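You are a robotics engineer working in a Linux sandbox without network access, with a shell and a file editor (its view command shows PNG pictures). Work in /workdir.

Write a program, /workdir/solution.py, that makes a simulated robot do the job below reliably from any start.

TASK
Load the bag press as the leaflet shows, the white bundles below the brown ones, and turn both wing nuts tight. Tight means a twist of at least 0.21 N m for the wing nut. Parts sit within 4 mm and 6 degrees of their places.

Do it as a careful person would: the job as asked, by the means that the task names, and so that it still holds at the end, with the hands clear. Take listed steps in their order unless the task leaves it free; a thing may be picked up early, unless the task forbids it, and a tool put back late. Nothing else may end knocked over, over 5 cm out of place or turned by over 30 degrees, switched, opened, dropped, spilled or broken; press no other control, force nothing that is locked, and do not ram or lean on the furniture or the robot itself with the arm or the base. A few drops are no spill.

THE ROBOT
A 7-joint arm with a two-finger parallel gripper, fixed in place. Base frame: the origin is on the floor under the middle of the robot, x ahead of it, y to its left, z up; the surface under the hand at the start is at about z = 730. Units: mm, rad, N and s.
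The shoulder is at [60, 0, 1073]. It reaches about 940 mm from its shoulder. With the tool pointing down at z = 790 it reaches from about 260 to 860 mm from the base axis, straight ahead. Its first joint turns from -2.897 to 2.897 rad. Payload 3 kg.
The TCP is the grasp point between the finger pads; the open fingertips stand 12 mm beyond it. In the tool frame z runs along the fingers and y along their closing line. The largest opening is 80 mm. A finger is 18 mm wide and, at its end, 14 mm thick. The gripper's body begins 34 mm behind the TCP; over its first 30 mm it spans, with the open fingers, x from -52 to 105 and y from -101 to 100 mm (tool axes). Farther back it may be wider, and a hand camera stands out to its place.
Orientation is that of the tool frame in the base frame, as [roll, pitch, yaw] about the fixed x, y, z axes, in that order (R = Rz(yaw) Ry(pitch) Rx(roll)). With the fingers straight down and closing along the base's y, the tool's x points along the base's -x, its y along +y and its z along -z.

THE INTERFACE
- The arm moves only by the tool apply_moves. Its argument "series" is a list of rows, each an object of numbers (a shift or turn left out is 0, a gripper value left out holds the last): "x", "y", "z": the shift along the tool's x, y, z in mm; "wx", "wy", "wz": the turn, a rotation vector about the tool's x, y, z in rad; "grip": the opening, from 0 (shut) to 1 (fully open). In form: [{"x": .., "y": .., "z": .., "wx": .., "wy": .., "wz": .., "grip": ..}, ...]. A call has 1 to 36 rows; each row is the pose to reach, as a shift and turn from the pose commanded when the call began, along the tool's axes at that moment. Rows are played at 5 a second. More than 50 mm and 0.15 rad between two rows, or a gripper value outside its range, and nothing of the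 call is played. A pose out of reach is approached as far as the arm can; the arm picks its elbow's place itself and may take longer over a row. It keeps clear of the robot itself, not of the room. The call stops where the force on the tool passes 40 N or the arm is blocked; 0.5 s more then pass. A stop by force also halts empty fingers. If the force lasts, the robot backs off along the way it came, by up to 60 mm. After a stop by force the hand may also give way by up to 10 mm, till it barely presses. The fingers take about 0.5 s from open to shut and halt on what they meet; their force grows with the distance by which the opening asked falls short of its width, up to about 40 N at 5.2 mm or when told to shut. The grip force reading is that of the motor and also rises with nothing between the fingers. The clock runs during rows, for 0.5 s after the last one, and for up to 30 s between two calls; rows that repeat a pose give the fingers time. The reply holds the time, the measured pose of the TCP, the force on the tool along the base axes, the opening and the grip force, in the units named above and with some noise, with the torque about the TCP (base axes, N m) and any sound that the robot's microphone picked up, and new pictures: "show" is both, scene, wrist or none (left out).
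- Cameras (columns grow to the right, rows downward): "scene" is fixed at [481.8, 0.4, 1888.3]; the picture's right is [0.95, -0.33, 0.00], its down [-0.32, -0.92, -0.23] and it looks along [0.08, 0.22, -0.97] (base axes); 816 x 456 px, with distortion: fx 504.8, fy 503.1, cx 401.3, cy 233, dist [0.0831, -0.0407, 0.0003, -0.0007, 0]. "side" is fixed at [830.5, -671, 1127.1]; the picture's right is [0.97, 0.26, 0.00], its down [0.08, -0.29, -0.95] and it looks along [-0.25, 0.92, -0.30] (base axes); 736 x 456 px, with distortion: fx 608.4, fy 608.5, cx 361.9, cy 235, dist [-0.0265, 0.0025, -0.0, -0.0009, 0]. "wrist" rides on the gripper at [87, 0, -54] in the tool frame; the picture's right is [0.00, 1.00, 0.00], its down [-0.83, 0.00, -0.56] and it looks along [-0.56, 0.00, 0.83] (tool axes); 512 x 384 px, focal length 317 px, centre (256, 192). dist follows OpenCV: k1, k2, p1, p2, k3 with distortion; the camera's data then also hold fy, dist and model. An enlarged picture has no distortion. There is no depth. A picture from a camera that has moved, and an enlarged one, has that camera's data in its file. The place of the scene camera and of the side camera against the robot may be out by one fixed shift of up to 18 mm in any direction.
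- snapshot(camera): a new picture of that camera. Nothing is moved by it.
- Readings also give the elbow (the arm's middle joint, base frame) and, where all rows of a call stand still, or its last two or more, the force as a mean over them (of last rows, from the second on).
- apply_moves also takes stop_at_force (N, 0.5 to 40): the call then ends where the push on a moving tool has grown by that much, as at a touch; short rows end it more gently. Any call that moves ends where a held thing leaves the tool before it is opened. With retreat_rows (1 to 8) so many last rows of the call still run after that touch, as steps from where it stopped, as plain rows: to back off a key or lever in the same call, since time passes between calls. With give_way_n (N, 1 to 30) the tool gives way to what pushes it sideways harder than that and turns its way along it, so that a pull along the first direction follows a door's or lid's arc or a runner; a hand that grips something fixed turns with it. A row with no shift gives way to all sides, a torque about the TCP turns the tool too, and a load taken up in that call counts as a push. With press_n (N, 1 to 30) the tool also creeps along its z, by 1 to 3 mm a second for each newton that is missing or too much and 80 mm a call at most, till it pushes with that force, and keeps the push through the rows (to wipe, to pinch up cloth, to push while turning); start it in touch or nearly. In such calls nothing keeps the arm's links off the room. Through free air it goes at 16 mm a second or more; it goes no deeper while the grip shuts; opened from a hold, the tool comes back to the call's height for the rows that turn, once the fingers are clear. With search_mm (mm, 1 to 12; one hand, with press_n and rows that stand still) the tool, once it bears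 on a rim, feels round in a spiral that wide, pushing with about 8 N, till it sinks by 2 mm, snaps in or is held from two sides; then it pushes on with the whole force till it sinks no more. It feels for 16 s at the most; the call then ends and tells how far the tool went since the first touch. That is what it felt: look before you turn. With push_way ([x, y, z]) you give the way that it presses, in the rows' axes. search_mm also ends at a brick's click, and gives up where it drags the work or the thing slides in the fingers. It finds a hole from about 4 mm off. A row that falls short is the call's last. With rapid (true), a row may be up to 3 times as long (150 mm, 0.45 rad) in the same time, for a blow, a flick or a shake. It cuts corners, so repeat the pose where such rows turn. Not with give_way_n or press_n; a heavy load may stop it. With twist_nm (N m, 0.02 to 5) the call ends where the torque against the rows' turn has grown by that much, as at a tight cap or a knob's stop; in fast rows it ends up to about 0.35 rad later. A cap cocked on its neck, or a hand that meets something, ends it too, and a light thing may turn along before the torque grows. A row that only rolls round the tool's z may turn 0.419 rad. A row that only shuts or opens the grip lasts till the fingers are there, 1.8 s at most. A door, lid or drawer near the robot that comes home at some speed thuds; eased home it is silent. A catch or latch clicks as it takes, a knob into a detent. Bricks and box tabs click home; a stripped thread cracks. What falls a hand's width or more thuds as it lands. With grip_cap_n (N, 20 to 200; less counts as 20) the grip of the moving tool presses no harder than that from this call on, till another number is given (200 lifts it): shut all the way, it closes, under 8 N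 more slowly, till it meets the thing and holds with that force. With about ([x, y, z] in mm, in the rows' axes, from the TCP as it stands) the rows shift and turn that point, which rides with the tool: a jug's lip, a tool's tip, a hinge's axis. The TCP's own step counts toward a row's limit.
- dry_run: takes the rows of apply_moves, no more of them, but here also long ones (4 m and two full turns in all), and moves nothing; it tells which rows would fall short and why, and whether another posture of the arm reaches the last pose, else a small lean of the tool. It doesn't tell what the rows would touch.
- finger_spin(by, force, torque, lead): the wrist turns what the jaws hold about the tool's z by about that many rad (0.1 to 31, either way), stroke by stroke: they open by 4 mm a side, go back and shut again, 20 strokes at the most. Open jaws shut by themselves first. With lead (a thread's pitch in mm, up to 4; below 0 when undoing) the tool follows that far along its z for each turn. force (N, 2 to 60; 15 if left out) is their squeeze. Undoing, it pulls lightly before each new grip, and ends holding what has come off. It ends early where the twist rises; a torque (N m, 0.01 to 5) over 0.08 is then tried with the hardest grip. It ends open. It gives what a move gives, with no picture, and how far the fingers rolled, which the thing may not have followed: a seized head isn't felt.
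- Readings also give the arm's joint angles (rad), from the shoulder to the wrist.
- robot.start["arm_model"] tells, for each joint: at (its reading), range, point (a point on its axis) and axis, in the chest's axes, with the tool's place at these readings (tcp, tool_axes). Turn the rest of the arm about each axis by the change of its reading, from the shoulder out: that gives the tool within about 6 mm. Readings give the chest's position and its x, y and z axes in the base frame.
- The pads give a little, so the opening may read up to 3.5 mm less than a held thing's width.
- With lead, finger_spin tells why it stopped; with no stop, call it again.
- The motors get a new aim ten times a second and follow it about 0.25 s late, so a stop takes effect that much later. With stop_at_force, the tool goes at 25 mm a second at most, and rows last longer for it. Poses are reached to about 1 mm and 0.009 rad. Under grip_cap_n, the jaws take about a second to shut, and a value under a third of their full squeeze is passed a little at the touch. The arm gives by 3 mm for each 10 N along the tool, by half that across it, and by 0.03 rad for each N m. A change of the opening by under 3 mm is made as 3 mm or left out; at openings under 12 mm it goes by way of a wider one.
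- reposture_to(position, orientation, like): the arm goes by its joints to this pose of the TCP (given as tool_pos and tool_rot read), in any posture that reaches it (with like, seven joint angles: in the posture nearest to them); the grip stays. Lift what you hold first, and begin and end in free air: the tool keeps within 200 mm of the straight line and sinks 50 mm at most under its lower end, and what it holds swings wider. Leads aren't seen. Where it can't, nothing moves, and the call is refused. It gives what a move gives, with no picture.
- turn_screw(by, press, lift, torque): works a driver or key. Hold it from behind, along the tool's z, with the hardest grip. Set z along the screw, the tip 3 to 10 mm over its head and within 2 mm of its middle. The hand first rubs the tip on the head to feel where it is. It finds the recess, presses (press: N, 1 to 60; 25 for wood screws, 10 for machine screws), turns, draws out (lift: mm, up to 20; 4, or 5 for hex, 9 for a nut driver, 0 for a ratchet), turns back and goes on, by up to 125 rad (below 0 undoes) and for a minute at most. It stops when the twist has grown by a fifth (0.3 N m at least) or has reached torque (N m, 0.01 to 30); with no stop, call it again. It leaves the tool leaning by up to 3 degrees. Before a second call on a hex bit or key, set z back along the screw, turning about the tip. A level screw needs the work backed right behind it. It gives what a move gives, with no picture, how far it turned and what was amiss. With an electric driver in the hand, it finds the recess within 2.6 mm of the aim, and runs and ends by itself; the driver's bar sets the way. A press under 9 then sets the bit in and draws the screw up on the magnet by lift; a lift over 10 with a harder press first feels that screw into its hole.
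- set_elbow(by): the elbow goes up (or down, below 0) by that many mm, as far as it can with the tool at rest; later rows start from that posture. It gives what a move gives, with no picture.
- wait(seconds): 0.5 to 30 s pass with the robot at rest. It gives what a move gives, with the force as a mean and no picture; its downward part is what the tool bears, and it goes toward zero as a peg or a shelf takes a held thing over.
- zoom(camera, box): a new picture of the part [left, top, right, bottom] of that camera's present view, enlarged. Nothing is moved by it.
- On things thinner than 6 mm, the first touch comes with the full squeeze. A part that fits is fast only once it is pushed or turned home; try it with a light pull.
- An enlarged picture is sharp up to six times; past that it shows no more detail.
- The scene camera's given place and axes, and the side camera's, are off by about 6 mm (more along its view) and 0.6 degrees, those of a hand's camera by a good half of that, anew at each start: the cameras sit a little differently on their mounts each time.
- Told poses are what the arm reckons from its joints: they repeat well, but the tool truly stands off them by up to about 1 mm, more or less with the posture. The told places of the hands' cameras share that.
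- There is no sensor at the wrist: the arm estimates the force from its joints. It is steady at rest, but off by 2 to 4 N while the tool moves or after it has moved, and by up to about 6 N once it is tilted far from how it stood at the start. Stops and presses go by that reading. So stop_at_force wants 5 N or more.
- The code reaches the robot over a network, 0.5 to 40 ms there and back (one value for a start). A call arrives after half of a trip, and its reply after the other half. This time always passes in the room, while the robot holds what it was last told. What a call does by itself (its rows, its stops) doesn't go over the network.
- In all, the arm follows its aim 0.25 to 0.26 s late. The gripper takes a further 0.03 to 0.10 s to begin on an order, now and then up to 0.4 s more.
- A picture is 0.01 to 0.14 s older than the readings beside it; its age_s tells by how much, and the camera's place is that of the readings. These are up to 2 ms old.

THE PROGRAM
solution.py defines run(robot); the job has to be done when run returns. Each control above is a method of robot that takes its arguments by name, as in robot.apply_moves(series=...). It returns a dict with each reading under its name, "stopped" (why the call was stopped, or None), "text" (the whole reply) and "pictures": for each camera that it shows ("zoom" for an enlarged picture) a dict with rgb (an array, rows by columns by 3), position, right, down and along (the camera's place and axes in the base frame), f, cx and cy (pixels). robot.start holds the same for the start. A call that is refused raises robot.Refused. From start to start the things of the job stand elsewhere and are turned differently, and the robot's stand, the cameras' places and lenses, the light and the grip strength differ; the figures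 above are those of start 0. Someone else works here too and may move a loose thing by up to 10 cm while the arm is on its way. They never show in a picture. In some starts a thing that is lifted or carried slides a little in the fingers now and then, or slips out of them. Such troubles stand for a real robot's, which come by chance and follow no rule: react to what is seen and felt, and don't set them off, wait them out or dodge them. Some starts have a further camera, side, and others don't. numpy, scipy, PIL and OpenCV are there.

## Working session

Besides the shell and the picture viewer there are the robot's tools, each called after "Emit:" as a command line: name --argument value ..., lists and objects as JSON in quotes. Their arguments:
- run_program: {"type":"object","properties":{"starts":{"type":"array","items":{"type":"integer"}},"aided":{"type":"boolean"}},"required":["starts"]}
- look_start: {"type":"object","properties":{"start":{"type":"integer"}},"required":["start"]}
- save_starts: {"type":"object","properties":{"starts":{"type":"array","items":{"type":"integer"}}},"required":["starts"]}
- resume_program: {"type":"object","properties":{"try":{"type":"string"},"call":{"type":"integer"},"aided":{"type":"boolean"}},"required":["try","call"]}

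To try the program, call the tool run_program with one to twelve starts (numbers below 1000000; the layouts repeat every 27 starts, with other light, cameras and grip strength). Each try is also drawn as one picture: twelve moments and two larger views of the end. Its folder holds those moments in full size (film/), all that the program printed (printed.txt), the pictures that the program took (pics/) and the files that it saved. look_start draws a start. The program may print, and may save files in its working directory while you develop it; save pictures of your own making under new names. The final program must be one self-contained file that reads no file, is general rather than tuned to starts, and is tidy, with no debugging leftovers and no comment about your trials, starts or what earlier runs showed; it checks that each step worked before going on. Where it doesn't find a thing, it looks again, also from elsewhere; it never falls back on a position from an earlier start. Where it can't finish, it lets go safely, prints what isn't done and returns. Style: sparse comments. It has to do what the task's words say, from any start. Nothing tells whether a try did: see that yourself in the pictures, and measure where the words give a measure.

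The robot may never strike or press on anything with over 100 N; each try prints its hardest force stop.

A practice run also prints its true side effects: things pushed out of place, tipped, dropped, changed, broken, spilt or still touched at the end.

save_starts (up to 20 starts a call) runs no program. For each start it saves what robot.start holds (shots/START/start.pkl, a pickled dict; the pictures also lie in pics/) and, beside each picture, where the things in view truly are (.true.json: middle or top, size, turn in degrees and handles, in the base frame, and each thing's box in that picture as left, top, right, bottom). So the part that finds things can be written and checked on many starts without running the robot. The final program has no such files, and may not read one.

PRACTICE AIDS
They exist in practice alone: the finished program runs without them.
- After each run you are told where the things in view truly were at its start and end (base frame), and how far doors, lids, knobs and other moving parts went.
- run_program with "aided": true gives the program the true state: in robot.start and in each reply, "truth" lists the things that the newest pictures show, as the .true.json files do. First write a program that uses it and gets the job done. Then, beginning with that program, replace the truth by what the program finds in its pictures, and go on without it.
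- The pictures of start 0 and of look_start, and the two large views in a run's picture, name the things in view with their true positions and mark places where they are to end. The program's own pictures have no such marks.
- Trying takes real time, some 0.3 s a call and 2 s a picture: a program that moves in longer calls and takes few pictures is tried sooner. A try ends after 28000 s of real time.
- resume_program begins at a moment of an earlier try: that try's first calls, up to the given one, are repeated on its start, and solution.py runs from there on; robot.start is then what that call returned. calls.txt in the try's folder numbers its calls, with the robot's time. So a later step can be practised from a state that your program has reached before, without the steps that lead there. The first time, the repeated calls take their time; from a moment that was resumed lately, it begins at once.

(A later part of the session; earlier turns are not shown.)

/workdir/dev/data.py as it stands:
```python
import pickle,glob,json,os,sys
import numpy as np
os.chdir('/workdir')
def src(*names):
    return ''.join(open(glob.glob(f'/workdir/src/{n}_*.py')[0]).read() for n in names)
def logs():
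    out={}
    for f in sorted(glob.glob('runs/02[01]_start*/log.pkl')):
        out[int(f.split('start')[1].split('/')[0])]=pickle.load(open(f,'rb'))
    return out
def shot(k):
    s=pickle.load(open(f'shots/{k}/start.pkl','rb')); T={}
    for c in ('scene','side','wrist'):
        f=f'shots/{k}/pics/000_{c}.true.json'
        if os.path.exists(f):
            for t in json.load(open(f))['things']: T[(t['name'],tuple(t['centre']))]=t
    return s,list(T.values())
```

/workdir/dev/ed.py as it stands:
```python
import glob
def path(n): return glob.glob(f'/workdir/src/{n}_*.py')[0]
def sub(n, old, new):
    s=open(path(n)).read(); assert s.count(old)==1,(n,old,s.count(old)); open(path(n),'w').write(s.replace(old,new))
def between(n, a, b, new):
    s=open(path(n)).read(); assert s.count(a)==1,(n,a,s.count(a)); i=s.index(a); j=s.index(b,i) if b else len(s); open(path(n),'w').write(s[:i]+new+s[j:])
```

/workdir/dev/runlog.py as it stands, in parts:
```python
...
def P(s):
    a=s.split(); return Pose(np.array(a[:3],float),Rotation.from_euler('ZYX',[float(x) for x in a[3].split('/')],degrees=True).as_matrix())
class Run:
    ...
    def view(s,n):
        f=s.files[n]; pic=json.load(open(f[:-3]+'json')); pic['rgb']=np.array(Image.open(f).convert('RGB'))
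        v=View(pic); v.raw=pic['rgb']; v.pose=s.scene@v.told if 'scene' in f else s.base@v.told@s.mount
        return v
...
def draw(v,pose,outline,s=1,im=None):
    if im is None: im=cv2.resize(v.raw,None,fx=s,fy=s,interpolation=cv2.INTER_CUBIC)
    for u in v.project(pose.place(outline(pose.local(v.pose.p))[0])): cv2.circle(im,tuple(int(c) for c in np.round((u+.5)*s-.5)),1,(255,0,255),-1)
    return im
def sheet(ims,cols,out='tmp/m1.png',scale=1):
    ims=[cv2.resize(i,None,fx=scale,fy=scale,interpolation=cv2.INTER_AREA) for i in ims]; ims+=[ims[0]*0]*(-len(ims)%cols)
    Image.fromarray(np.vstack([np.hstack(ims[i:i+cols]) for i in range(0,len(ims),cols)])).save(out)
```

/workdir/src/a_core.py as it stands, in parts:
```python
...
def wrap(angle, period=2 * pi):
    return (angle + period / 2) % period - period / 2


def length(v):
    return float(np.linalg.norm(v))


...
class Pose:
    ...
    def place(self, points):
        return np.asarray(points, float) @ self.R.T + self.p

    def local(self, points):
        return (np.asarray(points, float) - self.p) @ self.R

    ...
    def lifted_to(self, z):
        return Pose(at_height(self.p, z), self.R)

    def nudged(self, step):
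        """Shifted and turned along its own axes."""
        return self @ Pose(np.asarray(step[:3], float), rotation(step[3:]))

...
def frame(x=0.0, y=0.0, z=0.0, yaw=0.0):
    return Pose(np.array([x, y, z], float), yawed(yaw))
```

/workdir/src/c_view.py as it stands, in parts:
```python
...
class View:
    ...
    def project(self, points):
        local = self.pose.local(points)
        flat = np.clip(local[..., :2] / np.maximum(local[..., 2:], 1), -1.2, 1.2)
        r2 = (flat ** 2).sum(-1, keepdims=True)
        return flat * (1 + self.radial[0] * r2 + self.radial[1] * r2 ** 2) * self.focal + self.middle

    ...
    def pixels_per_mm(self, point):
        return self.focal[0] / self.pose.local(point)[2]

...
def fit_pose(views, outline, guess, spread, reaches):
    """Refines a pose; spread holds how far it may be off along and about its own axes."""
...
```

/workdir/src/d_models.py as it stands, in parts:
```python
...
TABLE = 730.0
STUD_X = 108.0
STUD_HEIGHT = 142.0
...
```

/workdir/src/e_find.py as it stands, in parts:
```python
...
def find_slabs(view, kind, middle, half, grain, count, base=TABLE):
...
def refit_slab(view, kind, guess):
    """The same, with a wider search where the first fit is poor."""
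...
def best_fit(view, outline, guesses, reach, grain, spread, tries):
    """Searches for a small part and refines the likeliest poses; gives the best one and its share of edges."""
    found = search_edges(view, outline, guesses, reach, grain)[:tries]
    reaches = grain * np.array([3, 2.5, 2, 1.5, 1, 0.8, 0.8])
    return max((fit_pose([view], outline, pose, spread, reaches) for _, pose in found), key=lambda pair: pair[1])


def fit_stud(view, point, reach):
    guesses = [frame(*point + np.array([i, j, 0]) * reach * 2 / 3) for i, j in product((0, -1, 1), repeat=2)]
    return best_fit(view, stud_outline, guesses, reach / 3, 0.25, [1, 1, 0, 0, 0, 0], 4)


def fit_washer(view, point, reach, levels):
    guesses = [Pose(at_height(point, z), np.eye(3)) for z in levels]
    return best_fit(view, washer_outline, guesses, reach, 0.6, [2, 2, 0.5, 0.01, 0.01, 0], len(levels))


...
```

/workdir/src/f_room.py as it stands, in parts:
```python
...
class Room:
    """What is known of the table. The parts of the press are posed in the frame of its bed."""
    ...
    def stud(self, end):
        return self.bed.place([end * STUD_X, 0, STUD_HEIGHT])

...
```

Emit:
run_program --starts '[1042,1000,1020,1023,1016,1035]' --aided true

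```text
start 1042: the program ran to its end; ended at 334 s after 228 calls; force stops 0; side effects: none; picture: runs/048_start1042/film.png
truly, at the start (base frame, mm): press bed middle [415.0, 333.0, 801.0], turned -37.0 degrees; white bag bundle middle [415.0, 709.0, 738.0], turned 113.0 degrees; press board middle [545.0, 186.0, 735.0], turned 42.0 degrees; white bag bundle middle [259.0, 282.0, 738.0], turned 104.0 degrees; press board middle [597.0, 120.0, 735.0], turned 44.0 degrees; brown bag bundle middle [225.0, 451.0, 738.0], turned 47.0 degrees; press board middle [743.0, 71.0, 735.0], turned 70.0 degrees; brown bag bundle middle [24.0, 656.0, 738.0], turned -111.0 degrees; press beam middle [494.0, 426.0, 741.0], turned -47.0 degrees; washer middle [272.0, 583.0, 748.0], turned -45.0 degrees; washer middle [311.0, 545.0, 748.0], turned -45.0 degrees; wing nut middle [154.0, 564.0, 739.0], turned -162.0 degrees; wing nut middle [199.0, 730.0, 739.0], turned 120.0 degrees; washer rest middle [258.0, 598.0, 738.0], turned -45.0 degrees
truly, at the end (base frame, mm): press bed middle [415.0, 333.0, 801.0], turned -37.0 degrees; white bag bundle middle [415.0, 709.0, 738.0], turned 113.0 degrees; press board middle [545.0, 186.0, 735.0], turned 42.0 degrees; white bag bundle middle [259.0, 282.0, 738.0], turned 104.0 degrees; press board middle [597.0, 120.0, 735.0], turned 44.0 degrees; brown bag bundle middle [225.0, 451.0, 738.0], turned 47.0 degrees; press board middle [743.0, 71.0, 735.0], turned 70.0 degrees; brown bag bundle middle [24.0, 656.0, 738.0], turned -111.0 degrees; press beam middle [494.0, 426.0, 741.0], turned -47.0 degrees; washer middle [272.0, 583.0, 748.0], turned -45.0 degrees; washer middle [311.0, 545.0, 748.0],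 turned -45.0 degrees; wing nut middle [154.0, 564.0, 739.0], turned -162.0 degrees; wing nut middle [199.0, 730.0, 739.0], turned 120.0 degrees
calls 227 troubles: get_bearings the hand's camera couldn't be calibrated | get_bearings the hand's camera couldn't be calibrated | get_bearings the hand's camera couldn't be calibrated | get_bearings the hand's camera couldn't be calibrated | find_studs the studs aren't to be seen

start 1000: the program ran to its end; ended at 149 s after 91 calls; force stops 0; side effects: none; picture: runs/048_start1000/film.png
truly, at the start (base frame, mm): press bed middle [725.0, -12.0, 801.0], turned -90.0 degrees; white bag bundle middle [663.0, 278.0, 738.0], turned -3.0 degrees; press board middle [682.0, -206.0, 735.0], turned -4.0 degrees; white bag bundle middle [562.0, -59.0, 738.0], turned -77.0 degrees; press board middle [733.0, -314.0, 735.0], turned 2.0 degrees; brown bag bundle middle [657.0, 188.0, 738.0], turned 2.0 degrees; press board middle [670.0, -470.0, 735.0], turned -19.0 degrees; brown bag bundle middle [624.0, 374.0, 738.0], turned 9.0 degrees; press beam middle [888.0, -7.0, 741.0], turned -64.0 degrees; washer middle [820.0, 255.0, 748.0], turned -81.0 degrees; washer middle [829.0, 201.0, 748.0], turned -81.0 degrees; wing nut middle [576.0, 505.0, 739.0], turned -51.0 degrees; wing nut middle [670.0, 507.0, 739.0], turned -16.0 degrees
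truly, at the end (base frame, mm): press bed middle [725.0, -12.0, 801.0], turned -90.0 degrees; white bag bundle middle [663.0, 278.0, 738.0], turned -3.0 degrees; press board middle [682.0, -206.0, 735.0], turned -4.0 degrees; white bag bundle middle [562.0, -59.0, 738.0], turned -77.0 degrees; press board middle [733.0, -314.0, 735.0], turned 2.0 degrees; brown bag bundle middle [657.0, 188.0, 738.0], turned 2.0 degrees; press board middle [670.0, -470.0, 735.0], turned -19.0 degrees; brown bag bundle middle [624.0, 374.0, 738.0], turned 9.0 degrees; press beam middle [888.0, -7.0, 741.0], turned -64.0 degrees; washer middle [820.0, 255.0, 748.0], turned -81.0 degrees; washer middle [829.0, 201.0, 748.0], turned -81.0 degrees; wing nut middle [576.0, 505.0, 739.0], turned -51.0 degrees; wing nut middle [670.0, 507.0, 739.0], turned -16.0 degrees
calls 90 troubles: get_bearings the hand's camera couldn't be calibrated

start 1020: the program ran to its end; ended at 141 s after 90 calls; force stops 0; side effects: none; picture: runs/048_start1020/film.png
truly, at the start (base frame, mm): press bed middle [418.0, 404.0, 801.0], turned -41.0 degrees; white bag bundle middle [145.0, 527.0, 738.0], turned 28.0 degrees; press board middle [561.0, 278.0, 735.0], turned 47.0 degrees; white bag bundle middle [385.0, 189.0, 738.0], turned 128.0 degrees; press board middle [599.0, 144.0, 735.0], turned 43.0 degrees; brown bag bundle middle [248.0, 373.0, 738.0], turned -7.0 degrees; press board middle [748.0, 80.0, 735.0], turned 59.0 degrees; brown bag bundle middle [55.0, 789.0, 738.0], turned -20.0 degrees; press beam middle [502.0, 512.0, 741.0], turned -55.0 degrees; washer middle [268.0, 638.0, 748.0], turned -43.0 degrees; washer middle [308.0, 600.0, 748.0], turned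 -43.0 degrees; wing nut middle [201.0, 814.0, 739.0], turned -138.0 degrees; wing nut middle [380.0, 676.0, 739.0], turned 50.0 degrees
truly, at the end (base frame, mm): press bed middle [418.0, 404.0, 801.0], turned -41.0 degrees; white bag bundle middle [145.0, 527.0, 738.0], turned 28.0 degrees; press board middle [561.0, 278.0, 735.0], turned 47.0 degrees; white bag bundle middle [385.0, 189.0, 738.0], turned 128.0 degrees; press board middle [599.0, 144.0, 735.0], turned 43.0 degrees; brown bag bundle middle [248.0, 373.0, 738.0], turned -7.0 degrees; press board middle [748.0, 80.0, 735.0], turned 59.0 degrees; brown bag bundle middle [55.0, 789.0, 738.0], turned -20.0 degrees; press beam middle [502.0, 512.0, 741.0], turned -55.0 degrees; washer middle [268.0, 638.0, 748.0], turned -43.0 degrees; washer middle [308.0, 600.0, 748.0], turned -43.0 degrees; wing nut middle [201.0, 814.0, 739.0], turned -138.0 degrees; wing nut middle [380.0, 676.0, 739.0], turned 50.0 degrees
calls 89 troubles: get_bearings the hand's camera couldn't be calibrated

start 1023: the program ran to its end; ended at 104 s after 61 calls; force stops 0; side effects: none; picture: runs/048_start1023/film.png
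truly, at the start (base frame, mm): press bed middle [552.0, 347.0, 801.0], turned -41.0 degrees; white bag bundle middle [289.0, 520.0, 738.0], turned -27.0 degrees; press board middle [693.0, 196.0, 735.0], turned -141.0 degrees; white bag bundle middle [460.0, 247.0, 738.0], turned -74.0 degrees; press board middle [746.0, 124.0, 735.0], turned 45.0 degrees; brown bag bundle middle [366.0, 726.0, 738.0], turned 140.0 degrees; press board middle [820.0, 0.0, 735.0], turned -151.0 degrees; brown bag bundle middle [192.0, 697.0, 738.0], turned -116.0 degrees; press beam middle [626.0, 433.0, 741.0], turned -46.0 degrees; washer middle [406.0, 557.0, 748.0], turned -49.0 degrees; washer middle [442.0, 516.0, 748.0], turned -49.0 degrees; wing nut middle [546.0, 641.0, 739.0], turned -90.0 degrees; wing nut middle [659.0, 528.0, 739.0], turned 172.0 degrees; washer rest middle [392.0, 572.0, 738.0], turned -49.0 degrees
truly, at the end (base frame, mm): press bed middle [552.0, 347.0, 801.0], turned -41.0 degrees; white bag bundle middle [289.0, 520.0, 738.0], turned -27.0 degrees; press board middle [693.0, 196.0, 735.0], turned -141.0 degrees; white bag bundle middle [460.0, 247.0, 738.0], turned -74.0 degrees; press board middle [746.0, 124.0, 735.0], turned 45.0 degrees; brown bag bundle middle [366.0, 726.0, 738.0], turned 140.0 degrees; press board middle [820.0, 0.0, 735.0], turned -151.0 degrees; brown bag bundle middle [192.0, 697.0, 738.0], turned -116.0 degrees; press beam middle [626.0, 433.0, 741.0], turned -46.0 degrees; washer middle [406.0, 557.0, 748.0], turned -49.0 degrees; washer middle [442.0, 516.0, 748.0], turned -49.0 degrees; wing nut middle [546.0, 641.0, 739.0], turned -90.0 degrees; wing nut middle [659.0, 528.0, 739.0], turned 172.0 degrees
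calls 60 troubles: find_studs the studs aren't to be seen

start 1016: the program ran to its end; ended at 92 s after 51 calls; force stops 0; side effects: none; picture: runs/048_start1016/film.png
truly, at the start (base frame, mm): press bed middle [533.0, 398.0, 801.0], turned -45.0 degrees; white bag bundle middle [175.0, 509.0, 738.0], turned -51.0 degrees; press board middle [625.0, 187.0, 735.0], turned 45.0 degrees; white bag bundle middle [410.0, 270.0, 738.0], turned -45.0 degrees; press board middle [730.0, 118.0, 735.0], turned 44.0 degrees; brown bag bundle middle [307.0, 454.0, 738.0], turned 42.0 degrees; press board middle [829.0, 56.0, 735.0], turned 45.0 degrees; brown bag bundle middle [237.0, 798.0, 738.0], turned -8.0 degrees; press beam middle [653.0, 514.0, 741.0], turned 128.0 degrees; washer middle [387.0, 616.0, 748.0], turned -58.0 degrees; washer middle [416.0, 569.0, 748.0], turned -58.0 degrees; wing nut middle [309.0, 715.0, 740.0], turned 122.0 degrees; wing nut middle [425.0, 727.0, 739.0], turned -10.0 degrees
truly, at the end (base frame, mm): press bed middle [533.0, 398.0, 801.0], turned -45.0 degrees; white bag bundle middle [175.0, 509.0, 738.0], turned -51.0 degrees; press board middle [625.0, 187.0, 735.0], turned 45.0 degrees; white bag bundle middle [410.0, 270.0, 738.0], turned -45.0 degrees; press board middle [730.0, 118.0, 735.0], turned 44.0 degrees; brown bag bundle middle [307.0, 454.0, 738.0], turned 42.0 degrees; press board middle [829.0, 56.0, 735.0], turned 45.0 degrees; brown bag bundle middle [237.0, 798.0, 738.0], turned -8.0 degrees; press beam middle [653.0, 514.0, 741.0], turned 128.0 degrees; washer middle [387.0, 616.0, 748.0], turned -58.0 degrees; washer middle [416.0, 569.0, 748.0], turned -58.0 degrees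; wing nut middle [309.0, 715.0, 740.0], turned 122.0 degrees; wing nut middle [425.0, 727.0, 739.0], turned -10.0 degrees
calls 50 troubles:

start 1035: the program ran to its end; ended at 88 s after 48 calls; force stops 0; side effects: none; picture: runs/048_start1035/film.png
truly, at the start (base frame, mm): press bed middle [449.0, 385.0, 801.0], turned -40.0 degrees; white bag bundle middle [154.0, 588.0, 738.0], turned -39.0 degrees; press board middle [625.0, 267.0, 735.0], turned 47.0 degrees; white bag bundle middle [356.0, 319.0, 738.0], turned 126.0 degrees; press board middle [694.0, 183.0, 735.0], turned 36.0 degrees; brown bag bundle middle [249.0, 491.0, 738.0], turned 43.0 degrees; press board middle [849.0, 119.0, 735.0], turned 64.0 degrees; brown bag bundle middle [127.0, 751.0, 738.0], turned -55.0 degrees; press beam middle [574.0, 542.0, 741.0], turned -47.0 degrees; washer middle [343.0, 654.0, 748.0], turned -45.0 degrees; washer middle [382.0, 615.0, 748.0], turned -45.0 degrees; wing nut middle [418.0, 643.0, 739.0], turned 22.0 degrees; wing nut middle [412.0, 734.0, 739.0], turned 62.0 degrees
truly, at the end (base frame, mm): press bed middle [449.0, 385.0, 801.0], turned -40.0 degrees; white bag bundle middle [154.0, 588.0, 738.0], turned -39.0 degrees; press board middle [625.0, 267.0, 735.0], turned 47.0 degrees; white bag bundle middle [356.0, 319.0, 738.0], turned 126.0 degrees; press board middle [694.0, 183.0, 735.0], turned 36.0 degrees; brown bag bundle middle [249.0, 491.0, 738.0], turned 43.0 degrees; press board middle [849.0, 119.0, 735.0], turned 64.0 degrees; brown bag bundle middle [127.0, 751.0, 738.0], turned -55.0 degrees; press beam middle [574.0, 542.0, 741.0], turned -47.0 degrees; washer middle [343.0, 654.0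, 748.0], turned -45.0 degrees; washer middle [382.0, 615.0, 748.0], turned -45.0 degrees; wing nut middle [418.0, 643.0, 739.0], turned 22.0 degrees; wing nut middle [412.0, 734.0, 739.0], turned 62.0 degrees
calls 47 troubles:
```

```bash
cd /workdir; for s in 1042 1000 1020 1023; do echo == $s; dev/lg 048_start$s 'adjust|fit_stud|stud_tip|find_bed|!!|find_studs' 200; done; ls runs/048_start1042/pics | head -50
```

```text
== 1042
= adjust [[-1 .] [1 .] [-1 .] [1 .]] 15 -> 0.50 <411.0 326.6 730.1 144.3> <-0.1 -0.9 2.4 0.0/0.0/0.1> <0.0 0.0 0.0 0.0>
= adjust [[-1 .] [1 .] [-1 .] [1 .] +8] 12 -> 0.67 <415.5 334.2 730.0 143.6> <-1.9 0.3 1.1 0.0/0.9/-0.7> <-0.3 0.7 -0.3 0.0>
= adjust [[-1 .] [1 .] [-1 .] [1 .] +8] 3 -> 0.50 <415.8 333.9 730.0 143.6> <-2.0 0.7 0.1 0.2/1.0/-0.8> <-0.3 0.7 -0.3 0.0>
!! get_bearings the hand's camera couldn't be calibrated
= adjust [[-1 .] [1 .] [-1 .] [1 .]] 15 -> 0.75 <415.6 333.1 730.0 143.1> <0.2 4.6 3.0 -0.0/0.0/-0.3> <0.0 0.0 0.0 0.0>
= adjust [[-1 .] [1 .] [-1 .] [1 .] +8] 12 -> 0.50 <413.9 333.7 730.0 143.4> <2.6 8.2 12.0 0.2/-1.5/0.1> <-0.3 0.8 -0.3 0.0>
= adjust [[-1 .] [1 .] [-1 .] [1 .] +8] 3 -> 0.50 <412.9 334.3 730.0 143.5> <-0.3 6.1 11.0 -0.5/-0.1/0.3> <-0.3 0.8 -0.3 0.0>
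!! get_bearings the hand's camera couldn't be calibrated
= adjust [[-1 .] [1 .] [-1 .] [1 .]] 15 -> 1.00 <415.1 332.7 730.0 143.4> <0.5 3.5 5.9 -0.0/0.0/-0.4> <0.0 0.0 0.0 0.0>
= adjust [[-1 .] [1 .] [-1 .] [1 .] +8] 12 -> 0.33 <416.5 331.4 730.0 143.5> <-1.8 3.2 6.4 -0.2/1.0/0.0> <-0.1 0.7 -0.2 0.0>
= adjust [[-1 .] [1 .] [-1 .] [1 .] +8] 3 -> 0.58 <416.0 331.8 730.0 143.5> <-1.8 3.7 6.0 -0.5/0.8/0.5> <-0.1 0.7 -0.2 0.0>
!! get_bearings the hand's camera couldn't be calibrated
= adjust [[-1 .] [1 .] [-1 .] [1 .]] 15 -> 0.75 <410.5 332.0 730.0 142.3> <1.0 1.6 2.4 0.0/0.1/-0.1> <0.0 0.0 0.0 0.0>
= adjust [[-1 .] [1 .] [-1 .] [1 .] +8] 12 -> 0.58 <414.7 333.6 730.0 143.4> <-0.9 5.6 5.5 0.5/0.5/0.2> <-0.3 0.7 -0.3 0.0>
= adjust [[-1 .] [1 .] [-1 .] [1 .] +8] 3 -> 0.58 <414.6 333.5 730.0 143.6> <-1.4 5.9 6.0 0.4/0.6/0.3> <-0.3 0.7 -0.3 0.0>
!! get_bearings the hand's camera couldn't be calibrated
= adjust [[-1 .] [1 .] [-1 .] [1 .]] 15 -> 0.50 <414.6 332.5 730.0 139.4> <1.1 0.3 0.7 -0.0/0.1/-0.0> <0.0 0.0 0.0 0.0>
= adjust [[-1 .] [1 .] [-1 .] [1 .] +8] 12 -> 0.67 <414.9 333.6 730.0 143.5> <-0.7 8.0 5.7 -0.6/0.2/0.9> <-0.2 0.7 -0.3 0.0>
= adjust [[-1 .] [1 .] [-1 .] [1 .] +8] 3 -> 0.83 <414.8 333.6 730.0 143.4> <-0.2 6.0 6.7 -0.4/-0.0/0.2> <-0.2 0.7 -0.3 0.0>
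. fit_stud 0.43
= stud_tip -1 2.50
. fit_stud 0.43
= stud_tip 1 2.50
= find_bed <421.0 327.4 730.0 143.3>
. fit_stud 0.43
= stud_tip -1 2.50
. fit_stud 0.43
= stud_tip 1 2.50
= find_bed <437.9 314.8 730.0 143.3>
!! find_studs the studs aren't to be seen
== 1000
= adjust [[-1 .] [1 .] [-1 .] [1 .]] 15 -> 0.75 <721.8 -12.9 730.0 90.5> <-1.6 0.6 -0.3 -0.1/-0.3/-0.1> <0.0 0.0 0.0 0.0>
= adjust [[-1 .] [1 .] [-1 .] [1 .] +8] 12 -> 0.33 <725.0 -12.4 730.0 90.3> <-0.3 5.8 3.8 -0.1/-0.3/1.0> <0.2 -0.8 -0.2 0.0>
= adjust [[-1 .] [1 .] [-1 .] [1 .] +8] 3 -> 0.67 <725.2 -13.1 730.0 89.8> <0.5 4.9 3.2 0.4/-0.3/1.3> <0.2 -0.8 -0.2 0.0>
!! get_bearings the hand's camera couldn't be calibrated
= adjust [[-1 .] [1 .] [-1 .] [1 .]] 15 -> 1.00 <725.0 -10.7 730.1 90.5> <-0.2 -0.2 7.3 -0.1/-0.2/0.1> <0.0 0.0 0.0 0.0>
= adjust [[-1 .] [1 .] [-1 .] [1 .] +8] 12 -> 1.00 <725.1 -11.9 730.1 89.8> <0.5 -0.3 7.4 0.4/-0.3/0.1> <0.1 -0.9 -0.0 0.0>
= adjust [[-1 .] [1 .] [-1 .] [1 .] +8] 3 -> 1.00 <725.1 -11.9 730.1 89.8> <0.5 -0.3 7.4 0.4/-0.3/0.1> <0.1 -0.9 -0.0 0.0>
. fit_stud 0.79
= stud_tip -1 1.57 -> [725.1, -119.9, 872.1]
. fit_stud 0.78
= stud_tip 1 1.57 -> [725.4, 95.9, 872.1]
= find_studs <725.2 -12.0 730.1 89.9>
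== 1020
= adjust [[-1 .] [1 .] [-1 .] [1 .]] 15 -> 0.75 <414.2 402.3 730.0 138.9> <1.4 -0.1 -1.4 0.0/0.2/0.0> <0.0 0.0 0.0 0.0>
= adjust [[-1 .] [1 .] [-1 .] [1 .] +8] 12 -> 0.58 <417.4 405.0 730.0 139.0> <-1.7 2.5 1.3 -0.8/0.6/0.8> <-0.3 1.0 -0.1 0.0>
= adjust [[-1 .] [1 .] [-1 .] [1 .] +8] 3 -> 0.58 <419.1 403.8 730.0 139.0> <-0.4 1.3 2.8 -0.7/-0.1/0.2> <-0.3 1.0 -0.1 0.0>
!! get_bearings the hand's camera couldn't be calibrated
= adjust [[-1 .] [1 .] [-1 .] [1 .]] 15 -> 0.75 <418.5 403.4 730.1 139.2> <1.1 -0.4 7.3 -0.2/-0.1/0.3> <0.0 0.0 0.0 0.0>
= adjust [[-1 .] [1 .] [-1 .] [1 .] +8] 12 -> 0.83 <418.9 403.8 730.1 139.0> <-0.5 -2.8 8.4 -0.4/0.0/-0.1> <-0.1 1.0 -0.0 0.0>
= adjust [[-1 .] [1 .] [-1 .] [1 .] +8] 3 -> 0.83 <418.9 403.8 730.1 139.0> <-0.5 -2.8 8.3 -0.4/0.0/-0.1> <-0.1 1.0 -0.0 0.0>
. fit_stud 0.84
= stud_tip -1 2.43 -> [501.0, 332.8, 872.1]
. fit_stud 0.85
= stud_tip 1 2.43 -> [337.6, 474.6, 872.1]
= find_studs <419.3 403.7 730.1 139.0>
== 1023
= adjust [[-1 .] [1 .] [-1 .] [1 .]] 15 -> 0.50 <552.4 345.9 730.0 139.7> <1.2 0.3 -0.5 -0.1/-0.1/-0.0> <0.0 0.0 0.0 0.0>
= adjust [[-1 .] [1 .] [-1 .] [1 .] +8] 12 -> 0.58 <552.0 347.1 729.9 138.9> <1.9 1.2 -3.5 -0.9/0.0/0.8> <0.2 -0.8 -0.2 0.0>
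= adjust [[-1 .] [1 .] [-1 .] [1 .] +8] 3 -> 0.75 <552.0 347.2 729.9 139.0> <0.0 1.4 -10.0 0.3/1.0/0.5> <0.2 -0.8 -0.2 0.0>
. fit_stud 0.46
= stud_tip -1 2.43
. fit_stud 0.43
= stud_tip 1 2.43
= find_bed <552.0 347.2 729.9 139.0>
. fit_stud 0.49
= stud_tip -1 2.43
. fit_stud 0.47
= stud_tip 1 2.43
= find_bed <552.0 347.2 729.9 139.0>
!! find_studs the studs aren't to be seen
000_scene.json
000_scene.png
000_side.json
000_side.png
000_wrist.json
000_wrist.png
005_scene.json
005_scene.png
011_wrist.json
011_wrist.png
012_zoom.json
012_zoom.png
014_zoom.json
014_zoom.png
018_wrist.json
018_wrist.png
019_zoom.json
019_zoom.png
020_zoom.json
020_zoom.png
023_zoom.json
023_zoom.png
026_zoom.json
026_zoom.png
029_zoom.json
029_zoom.png
031_zoom.json
031_zoom.png
038_zoom.json
038_zoom.png
040_zoom.json
040_zoom.png
045_zoom.json
045_zoom.png
047_zoom.json
047_zoom.png
055_scene.json
055_scene.png
060_wrist.json
060_wrist.png
061_zoom.json
061_zoom.png
062_zoom.json
062_zoom.png
066_wrist.json
066_wrist.png
067_zoom.json
067_zoom.png
068_zoom.json
068_zoom.png
```

```bash
cd /workdir; cat > tmp/c1.py <<'E'
exec(open('dev/runlog.py').read())
import sys
for name in ['048_start1042','048_start1023']:
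    r=Run(name)
    ns=[n for n,f in r.files.items() if 'zoom' in f][:12]
    ims=[]
    for n in ns:
        v=r.view(n); ims.append(v.raw)
    print(ims[0].shape)
    sheet(ims,4,f'tmp/m{name[-2:]}.png',400/ims[0].shape[1])
E
python3 tmp/c1.py
```

```text
(384, 512, 3)
(384, 512, 3)
```

View /workdir/tmp/m42.png

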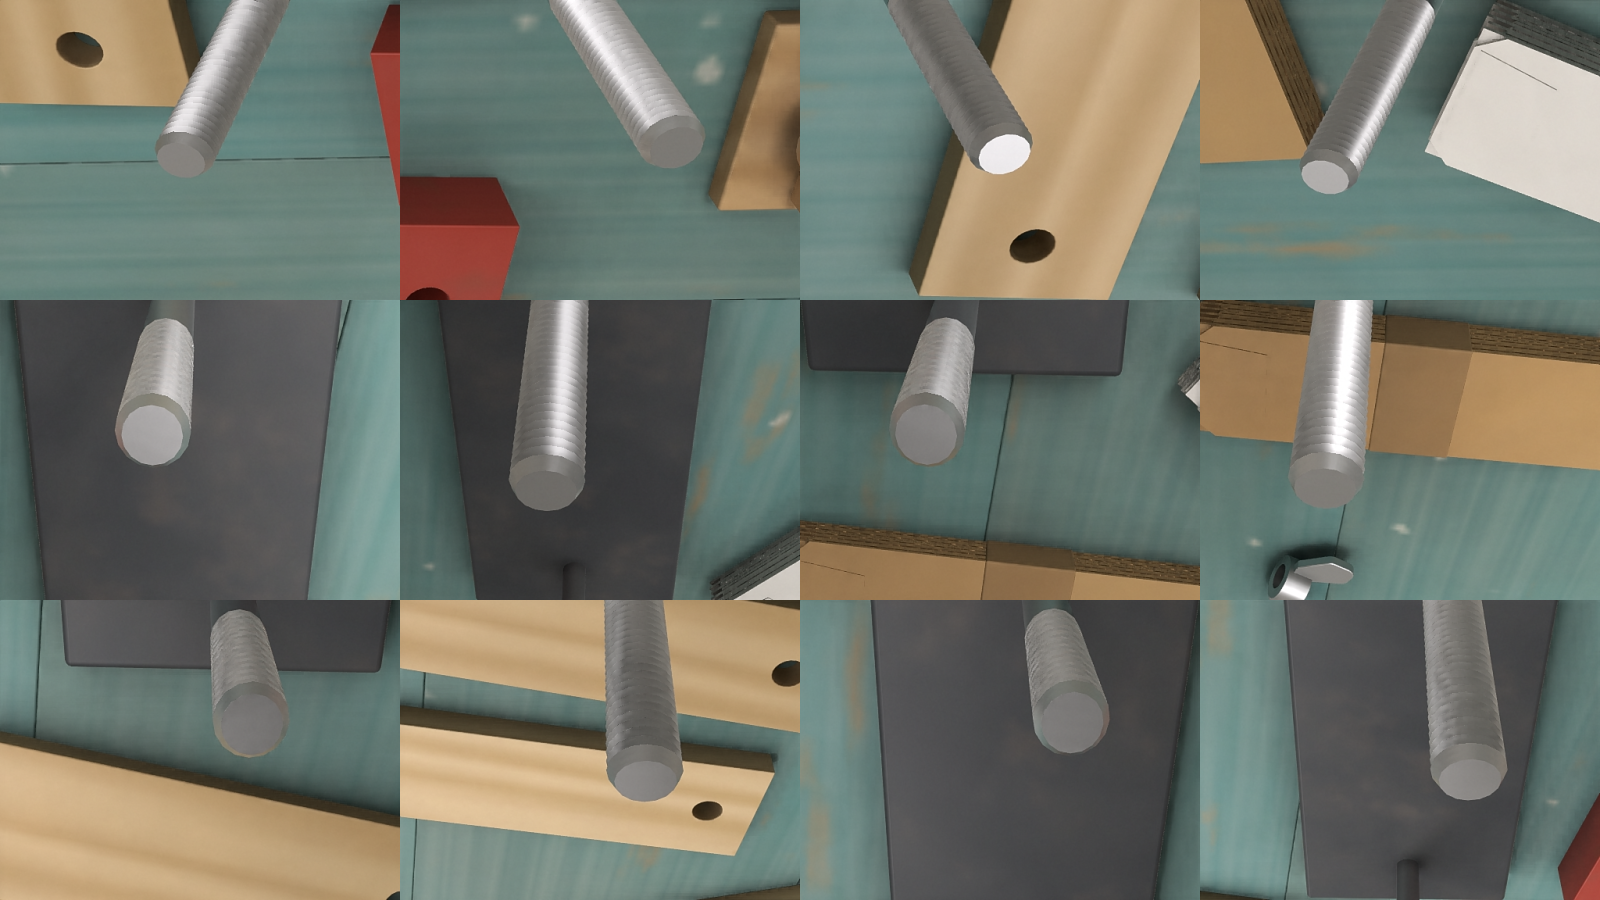

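```bash
cd /workdir; cat dev/data.py; cat > tmp/c2.py <<'E'
exec(open('dev/runlog.py').read())
import sys
name=sys.argv[1]
r=Run(name)
print(r.bed.p,r.mount.p)
ns=[n for n,f in r.files.items() if 'zoom' in f][:12]
ims=[]
for n,end in zip(ns,[-1,1,-1,1,-1,-1,1,1,-1,-1,1,1]):
    v=r.view(n)
    tip0=r.bed.place([end*STUD_X,0,STUD_HEIGHT])
    tip,share=fit_stud(v,tip0,12)
    # free depth
    best=None
    for dz in (-16,-12,-8,-4,0,4,8,12,16):
        s=(v.pose.p-tip0)/length(v.pose.p-tip0)
        t,sh=fit_stud(v,tip0+s*dz,12)
        if best is None or sh>best[0]: best=(sh,dz,t)
    print(n,'dist %.0f'%length(v.pose.p-tip0),tip.p-tip0,'%.2f'%share,'| %.2f'%best[0],best[1],v.project(best[2].p)-v.project(tip0), v.pixels_per_mm(tip0))
    ims.append(draw(v,tip,stud_outline))
sheet(ims,4,'tmp/m1.png',400/512)
E
python3 tmp/c2.py 048_start1042
```

```text
import pickle,glob,json,os,sys
import numpy as np
os.chdir('/workdir')
def src(*names):
    return ''.join(open(glob.glob(f'/workdir/src/{n}_*.py')[0]).read() for n in names)
def logs():
    out={}
    for f in sorted(glob.glob('runs/02[01]_start*/log.pkl')):
        out[int(f.split('start')[1].split('/')[0])]=pickle.load(open(f,'rb'))
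    return out
def shot(k):
    s=pickle.load(open(f'shots/{k}/start.pkl','rb')); T={}
    for c in ('scene','side','wrist'):
        f=f'shots/{k}/pics/000_{c}.true.json'
        if os.path.exists(f):
            for t in json.load(open(f))['things']: T[(t['name'],tuple(t['centre']))]=t
    return s,list(T.values())
[414.8 333.6 730. ] [-0.2  6.   6.7]
10 dist 284 [3.26 0.98 0.  ] 0.56 | 0.72 16 [-29.72  63.67] 7.244740595317958
11 dist 264 [0.72 0.37 0.  ] 0.51 | 0.68 16 [33.22 60.91] 7.91073410550684
15 dist 266 [-0.56 -1.04  0.  ] 0.35 | 0.77 16 [32.25 60.88] 7.700587854245895
16 dist 292 [-6.1  -1.72  0.  ] 0.39 | 0.77 16 [-27.94  63.05] 7.121238195658166
19 dist 117 [-2.37  3.55  0.  ] 0.33 | 0.93 12 [-7.87 38.57] 8.969064340820026
21 dist 108 [-1.45  1.48  0.  ] 0.51 | 0.60 16 [-8.62 94.44] 9.007635673628734
24 dist 117 [-2.38  3.65  0.  ] 0.32 | 0.89 12 [-8.44 40.89] 8.997075936589324
26 dist 109 [-3.64  3.32  0.  ] 0.37 | 0.64 16 [-7.4  91.63] 9.00266500327007
31 dist 116 [ 1.51 -0.31  0.  ] 0.43 | 0.89 12 [10.77 47.27] 9.122293649379824
33 dist 107 [ 0.59 -0.36  0.  ] 0.46 | 0.73 16 [ 6.42 94.42] 9.10873585718978
37 dist 116 [ 4.75 -2.69  0.  ] 0.38 | 0.86 12 [ 6.87 40.51] 9.057323064178838
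39 dist 108 [ 2.7 -1.9  0. ] 0.37 | 0.73 16 [ 7.1  92.31] 9.087982112821226
```

View /workdir/tmp/m1.png

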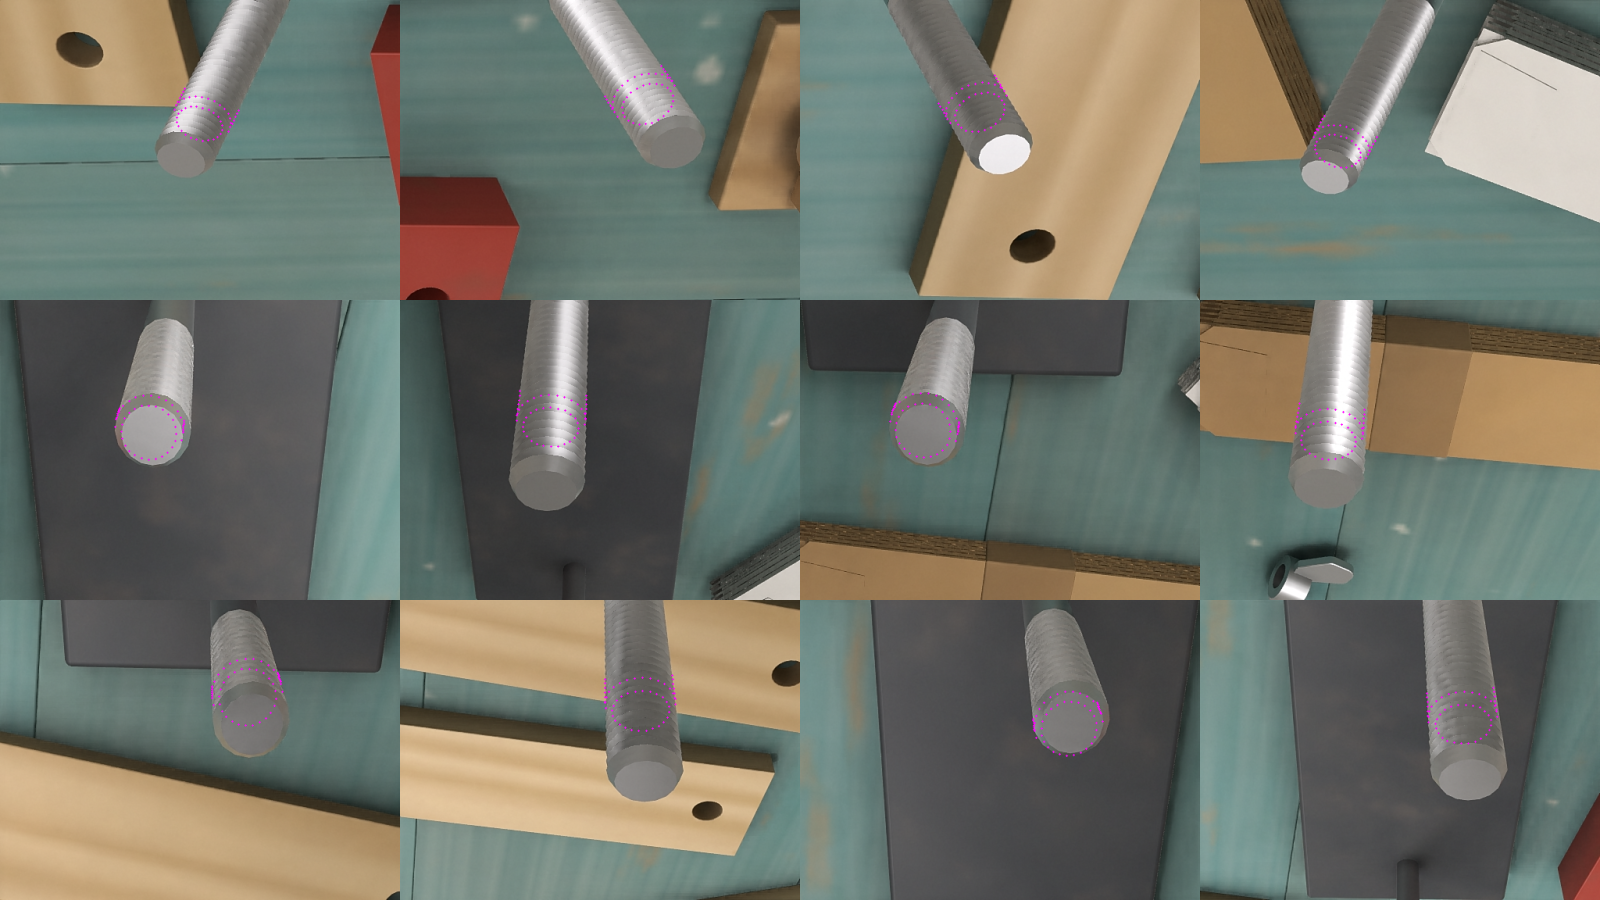

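```bash
cd /workdir; cat > tmp/e.py <<'E'
exec(open('dev/ed.py').read())
between('e','def fit_stud(','def fit_washer(','''def fit_stud(view, point, reach, depth=0.0):
    """Its tip, up to reach beside the point and up to depth before or behind it."""
    sight = (view.pose.p - point) / length(view.pose.p - point)
    points = point + np.outer(np.unique(np.linspace(-depth, depth, 5)), sight)
    guesses = [frame(*p + np.array([i, j, 0]) * reach * 2 / 3) for p, i, j in product(points, (0, -1, 1), (0, -1, 1))]
    return best_fit(view, stud_outline, guesses, reach / 3, 0.25, [1, 1, depth / 5, 0, 0, 0], 4 + 4 * (depth > 0))


''')
E
python3 tmp/e.py
cat > tmp/c3.py <<'E'
exec(open('dev/runlog.py').read()); exec(src('g','h','i'))
import sys,time
class W:
    def __init__(s): s.base=frame(); s.mount=frame()
    def corrected(s,v): v.pose=s.base@v.told@s.mount; return v
def adjust(self, looks, reach, depth, least):
        bed, wrist = self.room.bed, self.wrist
        sightings = []; sh=[]
        for end, view in looks:
            tip, share = fit_stud(wrist.corrected(view), self.room.stud(end), reach, depth)
            ray = view.pose.local(tip.p); sh.append(share)
            if share > least:
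                sightings.append((wrist.base @ view.told, [end * STUD_X, 0, STUD_HEIGHT], ray[:2] / ray[2]))
        spread = np.array([30, 30, 0.7, 0.2, 4, 4, 7, 0.01, 0.01, 0.01])
        def poses(x):
            return bed.lifted_to(TABLE) @ frame(*x[:4]), frame().nudged(x[4:])
        def misses(x):
            placed, mount = poses(x)
            tips = [((told @ mount).local(placed.place(tip)), ray) for told, tip, ray in sightings]
            return np.concatenate([x / spread] + [(tip[:2] - ray * tip[2]) / 0.3 for tip, ray in tips])
        fit = least_squares(misses, np.zeros(10), x_scale=spread, loss="soft_l1", f_scale=2)
        fit = least_squares(misses, fit.x, x_scale=spread, loss="cauchy", f_scale=2)
        self.room.bed, wrist.mount = poses(fit.x)
        res=0.3 * np.linalg.norm(fit.fun[10:].reshape(-1, 2), axis=1)
        print('  sh',np.array(sh),'res',res.round(1),'bed',self.room.bed.p,'%.1f'%math.degrees(self.room.bed.yaw),'mount',wrist.mount.p,np.degrees(fit.x[7:]))
for name in sys.argv[1:]:
    r=Run(name); print(name); t=time.time()
    a=[l for l in r.lines if l.startswith('= adjust')]
    e=type('E',(),{})(); e.room=Room(); e.wrist=W()
    rs=[l for l in r.lines if l.startswith('= read_scene')][0]
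    b=P(re.findall(r'<([^>]*)>',a[0].split('->')[1])[0]); e.room.bed=b
    ns=[n for n,f in r.files.items() if 'zoom' in f][:12]
    looks=[(end,r.view(n)) for n,end in zip(ns,[-1,1,-1,1,-1,-1,1,1,-1,-1,1,1])]
    adjust(e,looks[:4],15,15,0.5)
    e.wrist.base=P(re.findall(r'<([^>]*)>',a[1].split('->')[1])[2])
    adjust(e,looks,12,12,0.5)
    adjust(e,looks,3,0,0.55)
    print('  %.1fs'%(time.time()-t))
E
python3 tmp/c3.py 048_start1042 048_start1000 048_start1020 048_start1023 048_start1016 048_start1035
```

```text
048_start1042
  sh [0.61 0.61 0.38 0.65] res [0. 0. 0.] bed [415.03 332.82 730.01] 148.0 mount [ 4.35  2.85 10.16] [-0.19  0.44  0.03]
  sh [0.68 0.57 0.36 0.74 0.92 0.54 0.88 0.66 0.86 0.74 0.83 0.37] res [ 0.1 10.7  0.1  0.2  7.9  0.1  0.2  0.6  0.3  0.3] bed [414.97 333.49 730.09] 143.4 mount [-0.61 -1.66 15.92] [-0.04  0.15 -0.08]
  sh [0.71 0.68 0.77 0.76 0.93 0.66 0.9  0.68 0.89 0.75 0.87 0.76] res [0.  0.  0.1 0.1 0.2 0.3 0.2 0.1 0.5 0.1 0.3 0.2] bed [414.88 333.56 730.08] 143.5 mount [-0.26 -1.21 16.1 ] [ 0.22  0.01 -0.49]
  1.9s
048_start1000
  sh [0.68 0.66 0.77 0.78] res [0.2 0.1 0.1 0.2] bed [724.91 -10.75 730.06] 90.4 mount [-0.22 -0.58  7.5 ] [ 0.03 -0.14 -0.07]
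  sh [0.63 0.62 0.74 0.78 0.82 0.66 0.74 0.63 0.73 0.72 0.75 0.67] res [0.3 0.1 0.2 0.4 0.1 0.2 0.2 0.  0.  0.1 0.2 0.2] bed [725.24 -11.8  730.06] 89.8 mount [ 0.45 -0.27  7.44] [ 0.07 -0.27  0.4 ]
  sh [0.63 0.63 0.74 0.78 0.81 0.66 0.75 0.62 0.68 0.71 0.73 0.67] res [0.4 0.1 0.2 0.5 0.1 0.2 0.2 0.1 0.  0.1 0.2 0.2] bed [725.24 -11.8  730.06] 89.8 mount [ 0.44 -0.29  7.44] [ 0.06 -0.27  0.39]
  1.9s
048_start1020
  sh [0.64 0.64 0.78 0.74] res [0.5 0.4 0.4 0.5] bed [418.5  403.5  730.08] 138.7 mount [ 0.23 -1.5   8.25] [ 0.12 -0.08 -0.07]
  sh [0.62 0.66 0.75 0.78 0.82 0.67 0.83 0.61 0.67 0.61 0.74 0.69] res [0.5 0.4 1.8 1.9 0.2 0.2 0.1 0.2 0.5 0.3 0.  0. ] bed [418.89 403.85 730.09] 139.0 mount [-0.27 -3.03  8.24] [-0.24 -0.13 -0.34]
  sh [0.62 0.67 0.72 0.78 0.82 0.68 0.83 0.62 0.67 0.59 0.74 0.67] res [0.5 0.4 1.7 1.9 0.2 0.2 0.1 0.2 0.5 0.3 0.  0. ] bed [418.89 403.85 730.09] 139.0 mount [-0.27 -3.03  8.22] [-0.24 -0.13 -0.34]
  1.9s
048_start1023
  sh [0.71 0.64 0.77 0.77] res [0.1 0.1 0.1 0.1] bed [551.87 347.73 730.08] 138.9 mount [ 1.27 -2.85  5.81] [0.27 0.13 0.  ]
  sh [0.72 0.69 0.79 0.77 0.93 0.73 0.85 0.69 0.91 0.75 0.88 0.76] res [0.1 0.1 0.2 0.2 0.2 0.  0.2 0.1 0.2 0.3 0.2 0.1] bed [552.13 347.07 730.09] 139.1 mount [ 1.74 -2.22  5.84] [ 0.39  0.04 -0.13]
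  sh [0.73 0.71 0.79 0.78 0.93 0.73 0.86 0.7  0.89 0.75 0.88 0.77] res [0.1 0.1 0.2 0.2 0.2 0.  0.2 0.1 0.2 0.3 0.2 0.1] bed [552.13 347.06 730.09] 139.1 mount [ 1.74 -2.22  5.83] [ 0.39  0.04 -0.13]
  1.8s
048_start1016
  sh [0.67 0.65 0.75 0.74] res [0.1 0.1 0.1 0.1] bed [532.96 396.98 730.08] 135.3 mount [-0.25 -3.07  4.81] [ 0.28 -0.01  0.  ]
  sh [0.64 0.65 0.78 0.74 0.81 0.65 0.76 0.63 0.75 0.73 0.69 0.62] res [0.2 0.2 0.2 0.3 0.3 0.3 0.1 0.  0.1 0.1 0.5 0.2] bed [533.3  397.77 730.1 ] 135.2 mount [ 3.07 -4.72  5.27] [-0.07 -0.62  0.22]
  sh [0.66 0.65 0.78 0.72 0.84 0.67 0.78 0.63 0.73 0.75 0.68 0.63] res [0.2 0.2 0.2 0.3 0.3 0.3 0.1 0.1 0.1 0.1 0.5 0.2] bed [533.31 397.77 730.1 ] 135.2 mount [ 3.08 -4.73  5.26] [-0.07 -0.62  0.22]
  1.8s
048_start1035
  sh [0.65 0.64 0.72 0.74] res [0.1 0.1 0.1 0.1] bed [447.2  384.15 729.91] 139.9 mount [ 2.91  2.9  -6.  ] [-0.26  0.35  0.03]
  sh [0.66 0.67 0.77 0.76 0.88 0.68 0.82 0.58 0.77 0.68 0.83 0.64] res [0.5 0.2 0.4 0.3 0.1 0.1 1.  0.3 0.1 0.1 0.6 0.4] bed [448.26 384.15 729.9 ] 139.9 mount [ 3.99  4.79 -5.82] [ 0.16  0.14 -0.02]
  sh [0.64 0.66 0.78 0.77 0.89 0.7  0.79 0.6  0.75 0.7  0.82 0.66] res [0.5 0.2 0.4 0.4 0.2 0.1 1.  0.3 0.1 0.1 0.6 0.4] bed [448.26 384.15 729.9 ] 139.9 mount [ 3.99  4.79 -5.81] [ 0.15  0.15 -0.02]
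  1.9s
```

```bash
cd /workdir; cat > tmp/c4.py <<'E'
exec(open('dev/runlog.py').read())
import sys
for name in sys.argv[1:]:
    r=Run(name); print(name)
    a=[l for l in r.lines if l.startswith('= adjust')]
    b=P(re.findall(r'<([^>]*)>',a[-1].split('->')[1])[0])
    ns=[n for n,f in r.files.items() if 'wrist' in f][:2]
    for n in ns:
      for dz in (0,-8,8):
        v=r.view(n); v.pose=v.told@frame(z=dz)
        guesses=[b]+[bed.pose for bed in find_slabs(v,'bed',b.p,300,2,1)]
        out=[refit_slab(v,'bed',g) for g in guesses]
        p,s=max(out,key=lambda p:p[1])
        p2,s2=fit_pose([v],partial(slab_outline,'bed'),p,[6,6,10,0,0,0.03],[10,8,5,3.5,2.5,1.5,1.2])
        print(' ',n,dz,[round(o[1],2) for o in out],p.p-b.p,'%.1f'%math.degrees(wrap(p.yaw-b.yaw,pi)),'| %.2f'%s2,p2.p-b.p,'%.1f'%math.degrees(wrap(p2.yaw-b.yaw,pi)))
E
python3 tmp/c4.py 048_start1042 048_start1000 048_start1020  048_start1035
```

```text
048_start1042
  9 0 [0.52, 0.55] [ 4.73 -1.99  0.  ] -1.3 | 0.86 [-0.61 -3.19  7.  ] -0.4
  9 -8 [0.79] [0.23 1.17 0.07] -0.4 | 0.80 [0.03 0.64 1.28] -0.4
  9 8 [0.86, 0.86] [ 2.73 -0.01  0.08] -0.4 | 0.86 [-1.22  2.38  1.19] -0.4
  14 0 [0.52, 0.45] [ 2.49 -8.36  0.01] -0.5 | 0.87 [  2.9  -12.75  -9.06] -0.5
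  14 -8 [0.71, 0.47] [-1.61 -2.54 -0.05] -0.4 | 0.87 [-8.98  1.6  -2.77] -0.5
  14 8 [0.71, 0.71] [-2.52 -1.01  0.07] -0.5 | 0.80 [-13.61  -4.48 -13.26] -0.5
048_start1000
  8 0 [0.86, 0.86] [-0.05  0.49 -0.14] 0.4 | 0.87 [ 0.77 -0.29 -1.82] 0.4
  8 -8 [0.69, 0.68] [-1.74 -2.17  0.03] 0.4 | 0.87 [-3.35 -0.57  4.1 ] 0.4
  8 8 [0.54, 0.55] [ 1.99  3.07 -0.11] 0.4 | 0.70 [ 2.77  2.34 -2.1 ] 0.4
  14 0 [0.6, 0.6] [-0.41  2.07 -0.08] 0.5 | 0.83 [-10.9    8.3  -15.44] 0.5
  14 -8 [0.52, 0.47] [-3.29 -5.44  0.01] 0.5 | 0.87 [ -7.07  -9.91 -10.62] 0.6
  14 8 [0.58, 0.59] [-0.76 -0.13 -0.16] 0.5 | 0.82 [5.55 4.21 9.4 ] 0.5
048_start1020
  8 0 [0.86, 0.86] [ 1.18 -0.94 -0.13] -0.5 | 0.87 [ 2.03 -0.81 -1.44] -0.4
  8 -8 [0.68, 0.68] [ 1.71 -3.74  0.03] -0.4 | 0.88 [-0.54 -4.04  4.38] -0.4
  8 8 [0.62, 0.63] [ 1.01  2.05 -0.15] -0.4 | 0.65 [ 1.17  2.27 -0.8 ] -0.4
  13 0 [0.68, 0.68] [ 1.3  -1.86  0.02] -0.1 | 0.76 [ -0.99 -13.71 -14.76] -0.2
  13 -8 [0.53, 0.53] [ 1.45 -6.24 -0.09] -0.2 | 0.86 [  2.18 -12.12 -11.13] -0.2
  13 8 [0.6, 0.58] [-0.97 -0.21  0.02] -0.1 | 0.58 [1.41 2.53 0.02] -0.2
048_start1035
  8 0 [0.58, 0.59] [-4.15 -6.05  0.11] -0.1 | 0.68 [ 4.06 -2.79 -9.3 ] -0.1
  8 -8 [0.54, 0.47] [ 1.67 -2.74  0.01] -0.1 | 0.87 [ 0.58 -2.61 -9.33] -0.1
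  8 8 [0.58, 0.57] [-5.62 -4.24 -0.01] -0.1 | 0.67 [  7.23   0.22 -15.68] -0.1
  13 0 [0.74, 0.74] [1.48 4.45 0.08] -0.0 | 0.75 [-3.88  8.07 -1.08] -0.0
  13 -8 [0.6, 0.59] [-1.62  7.46  0.01] -0.0 | 0.74 [-0.82 10.46  4.37] 0.0
  13 8 [0.55, 0.55] [ 2.66  1.66 -0.05] -0.6 | 0.72 [-0.31  1.51 -4.7 ] -0.1
```

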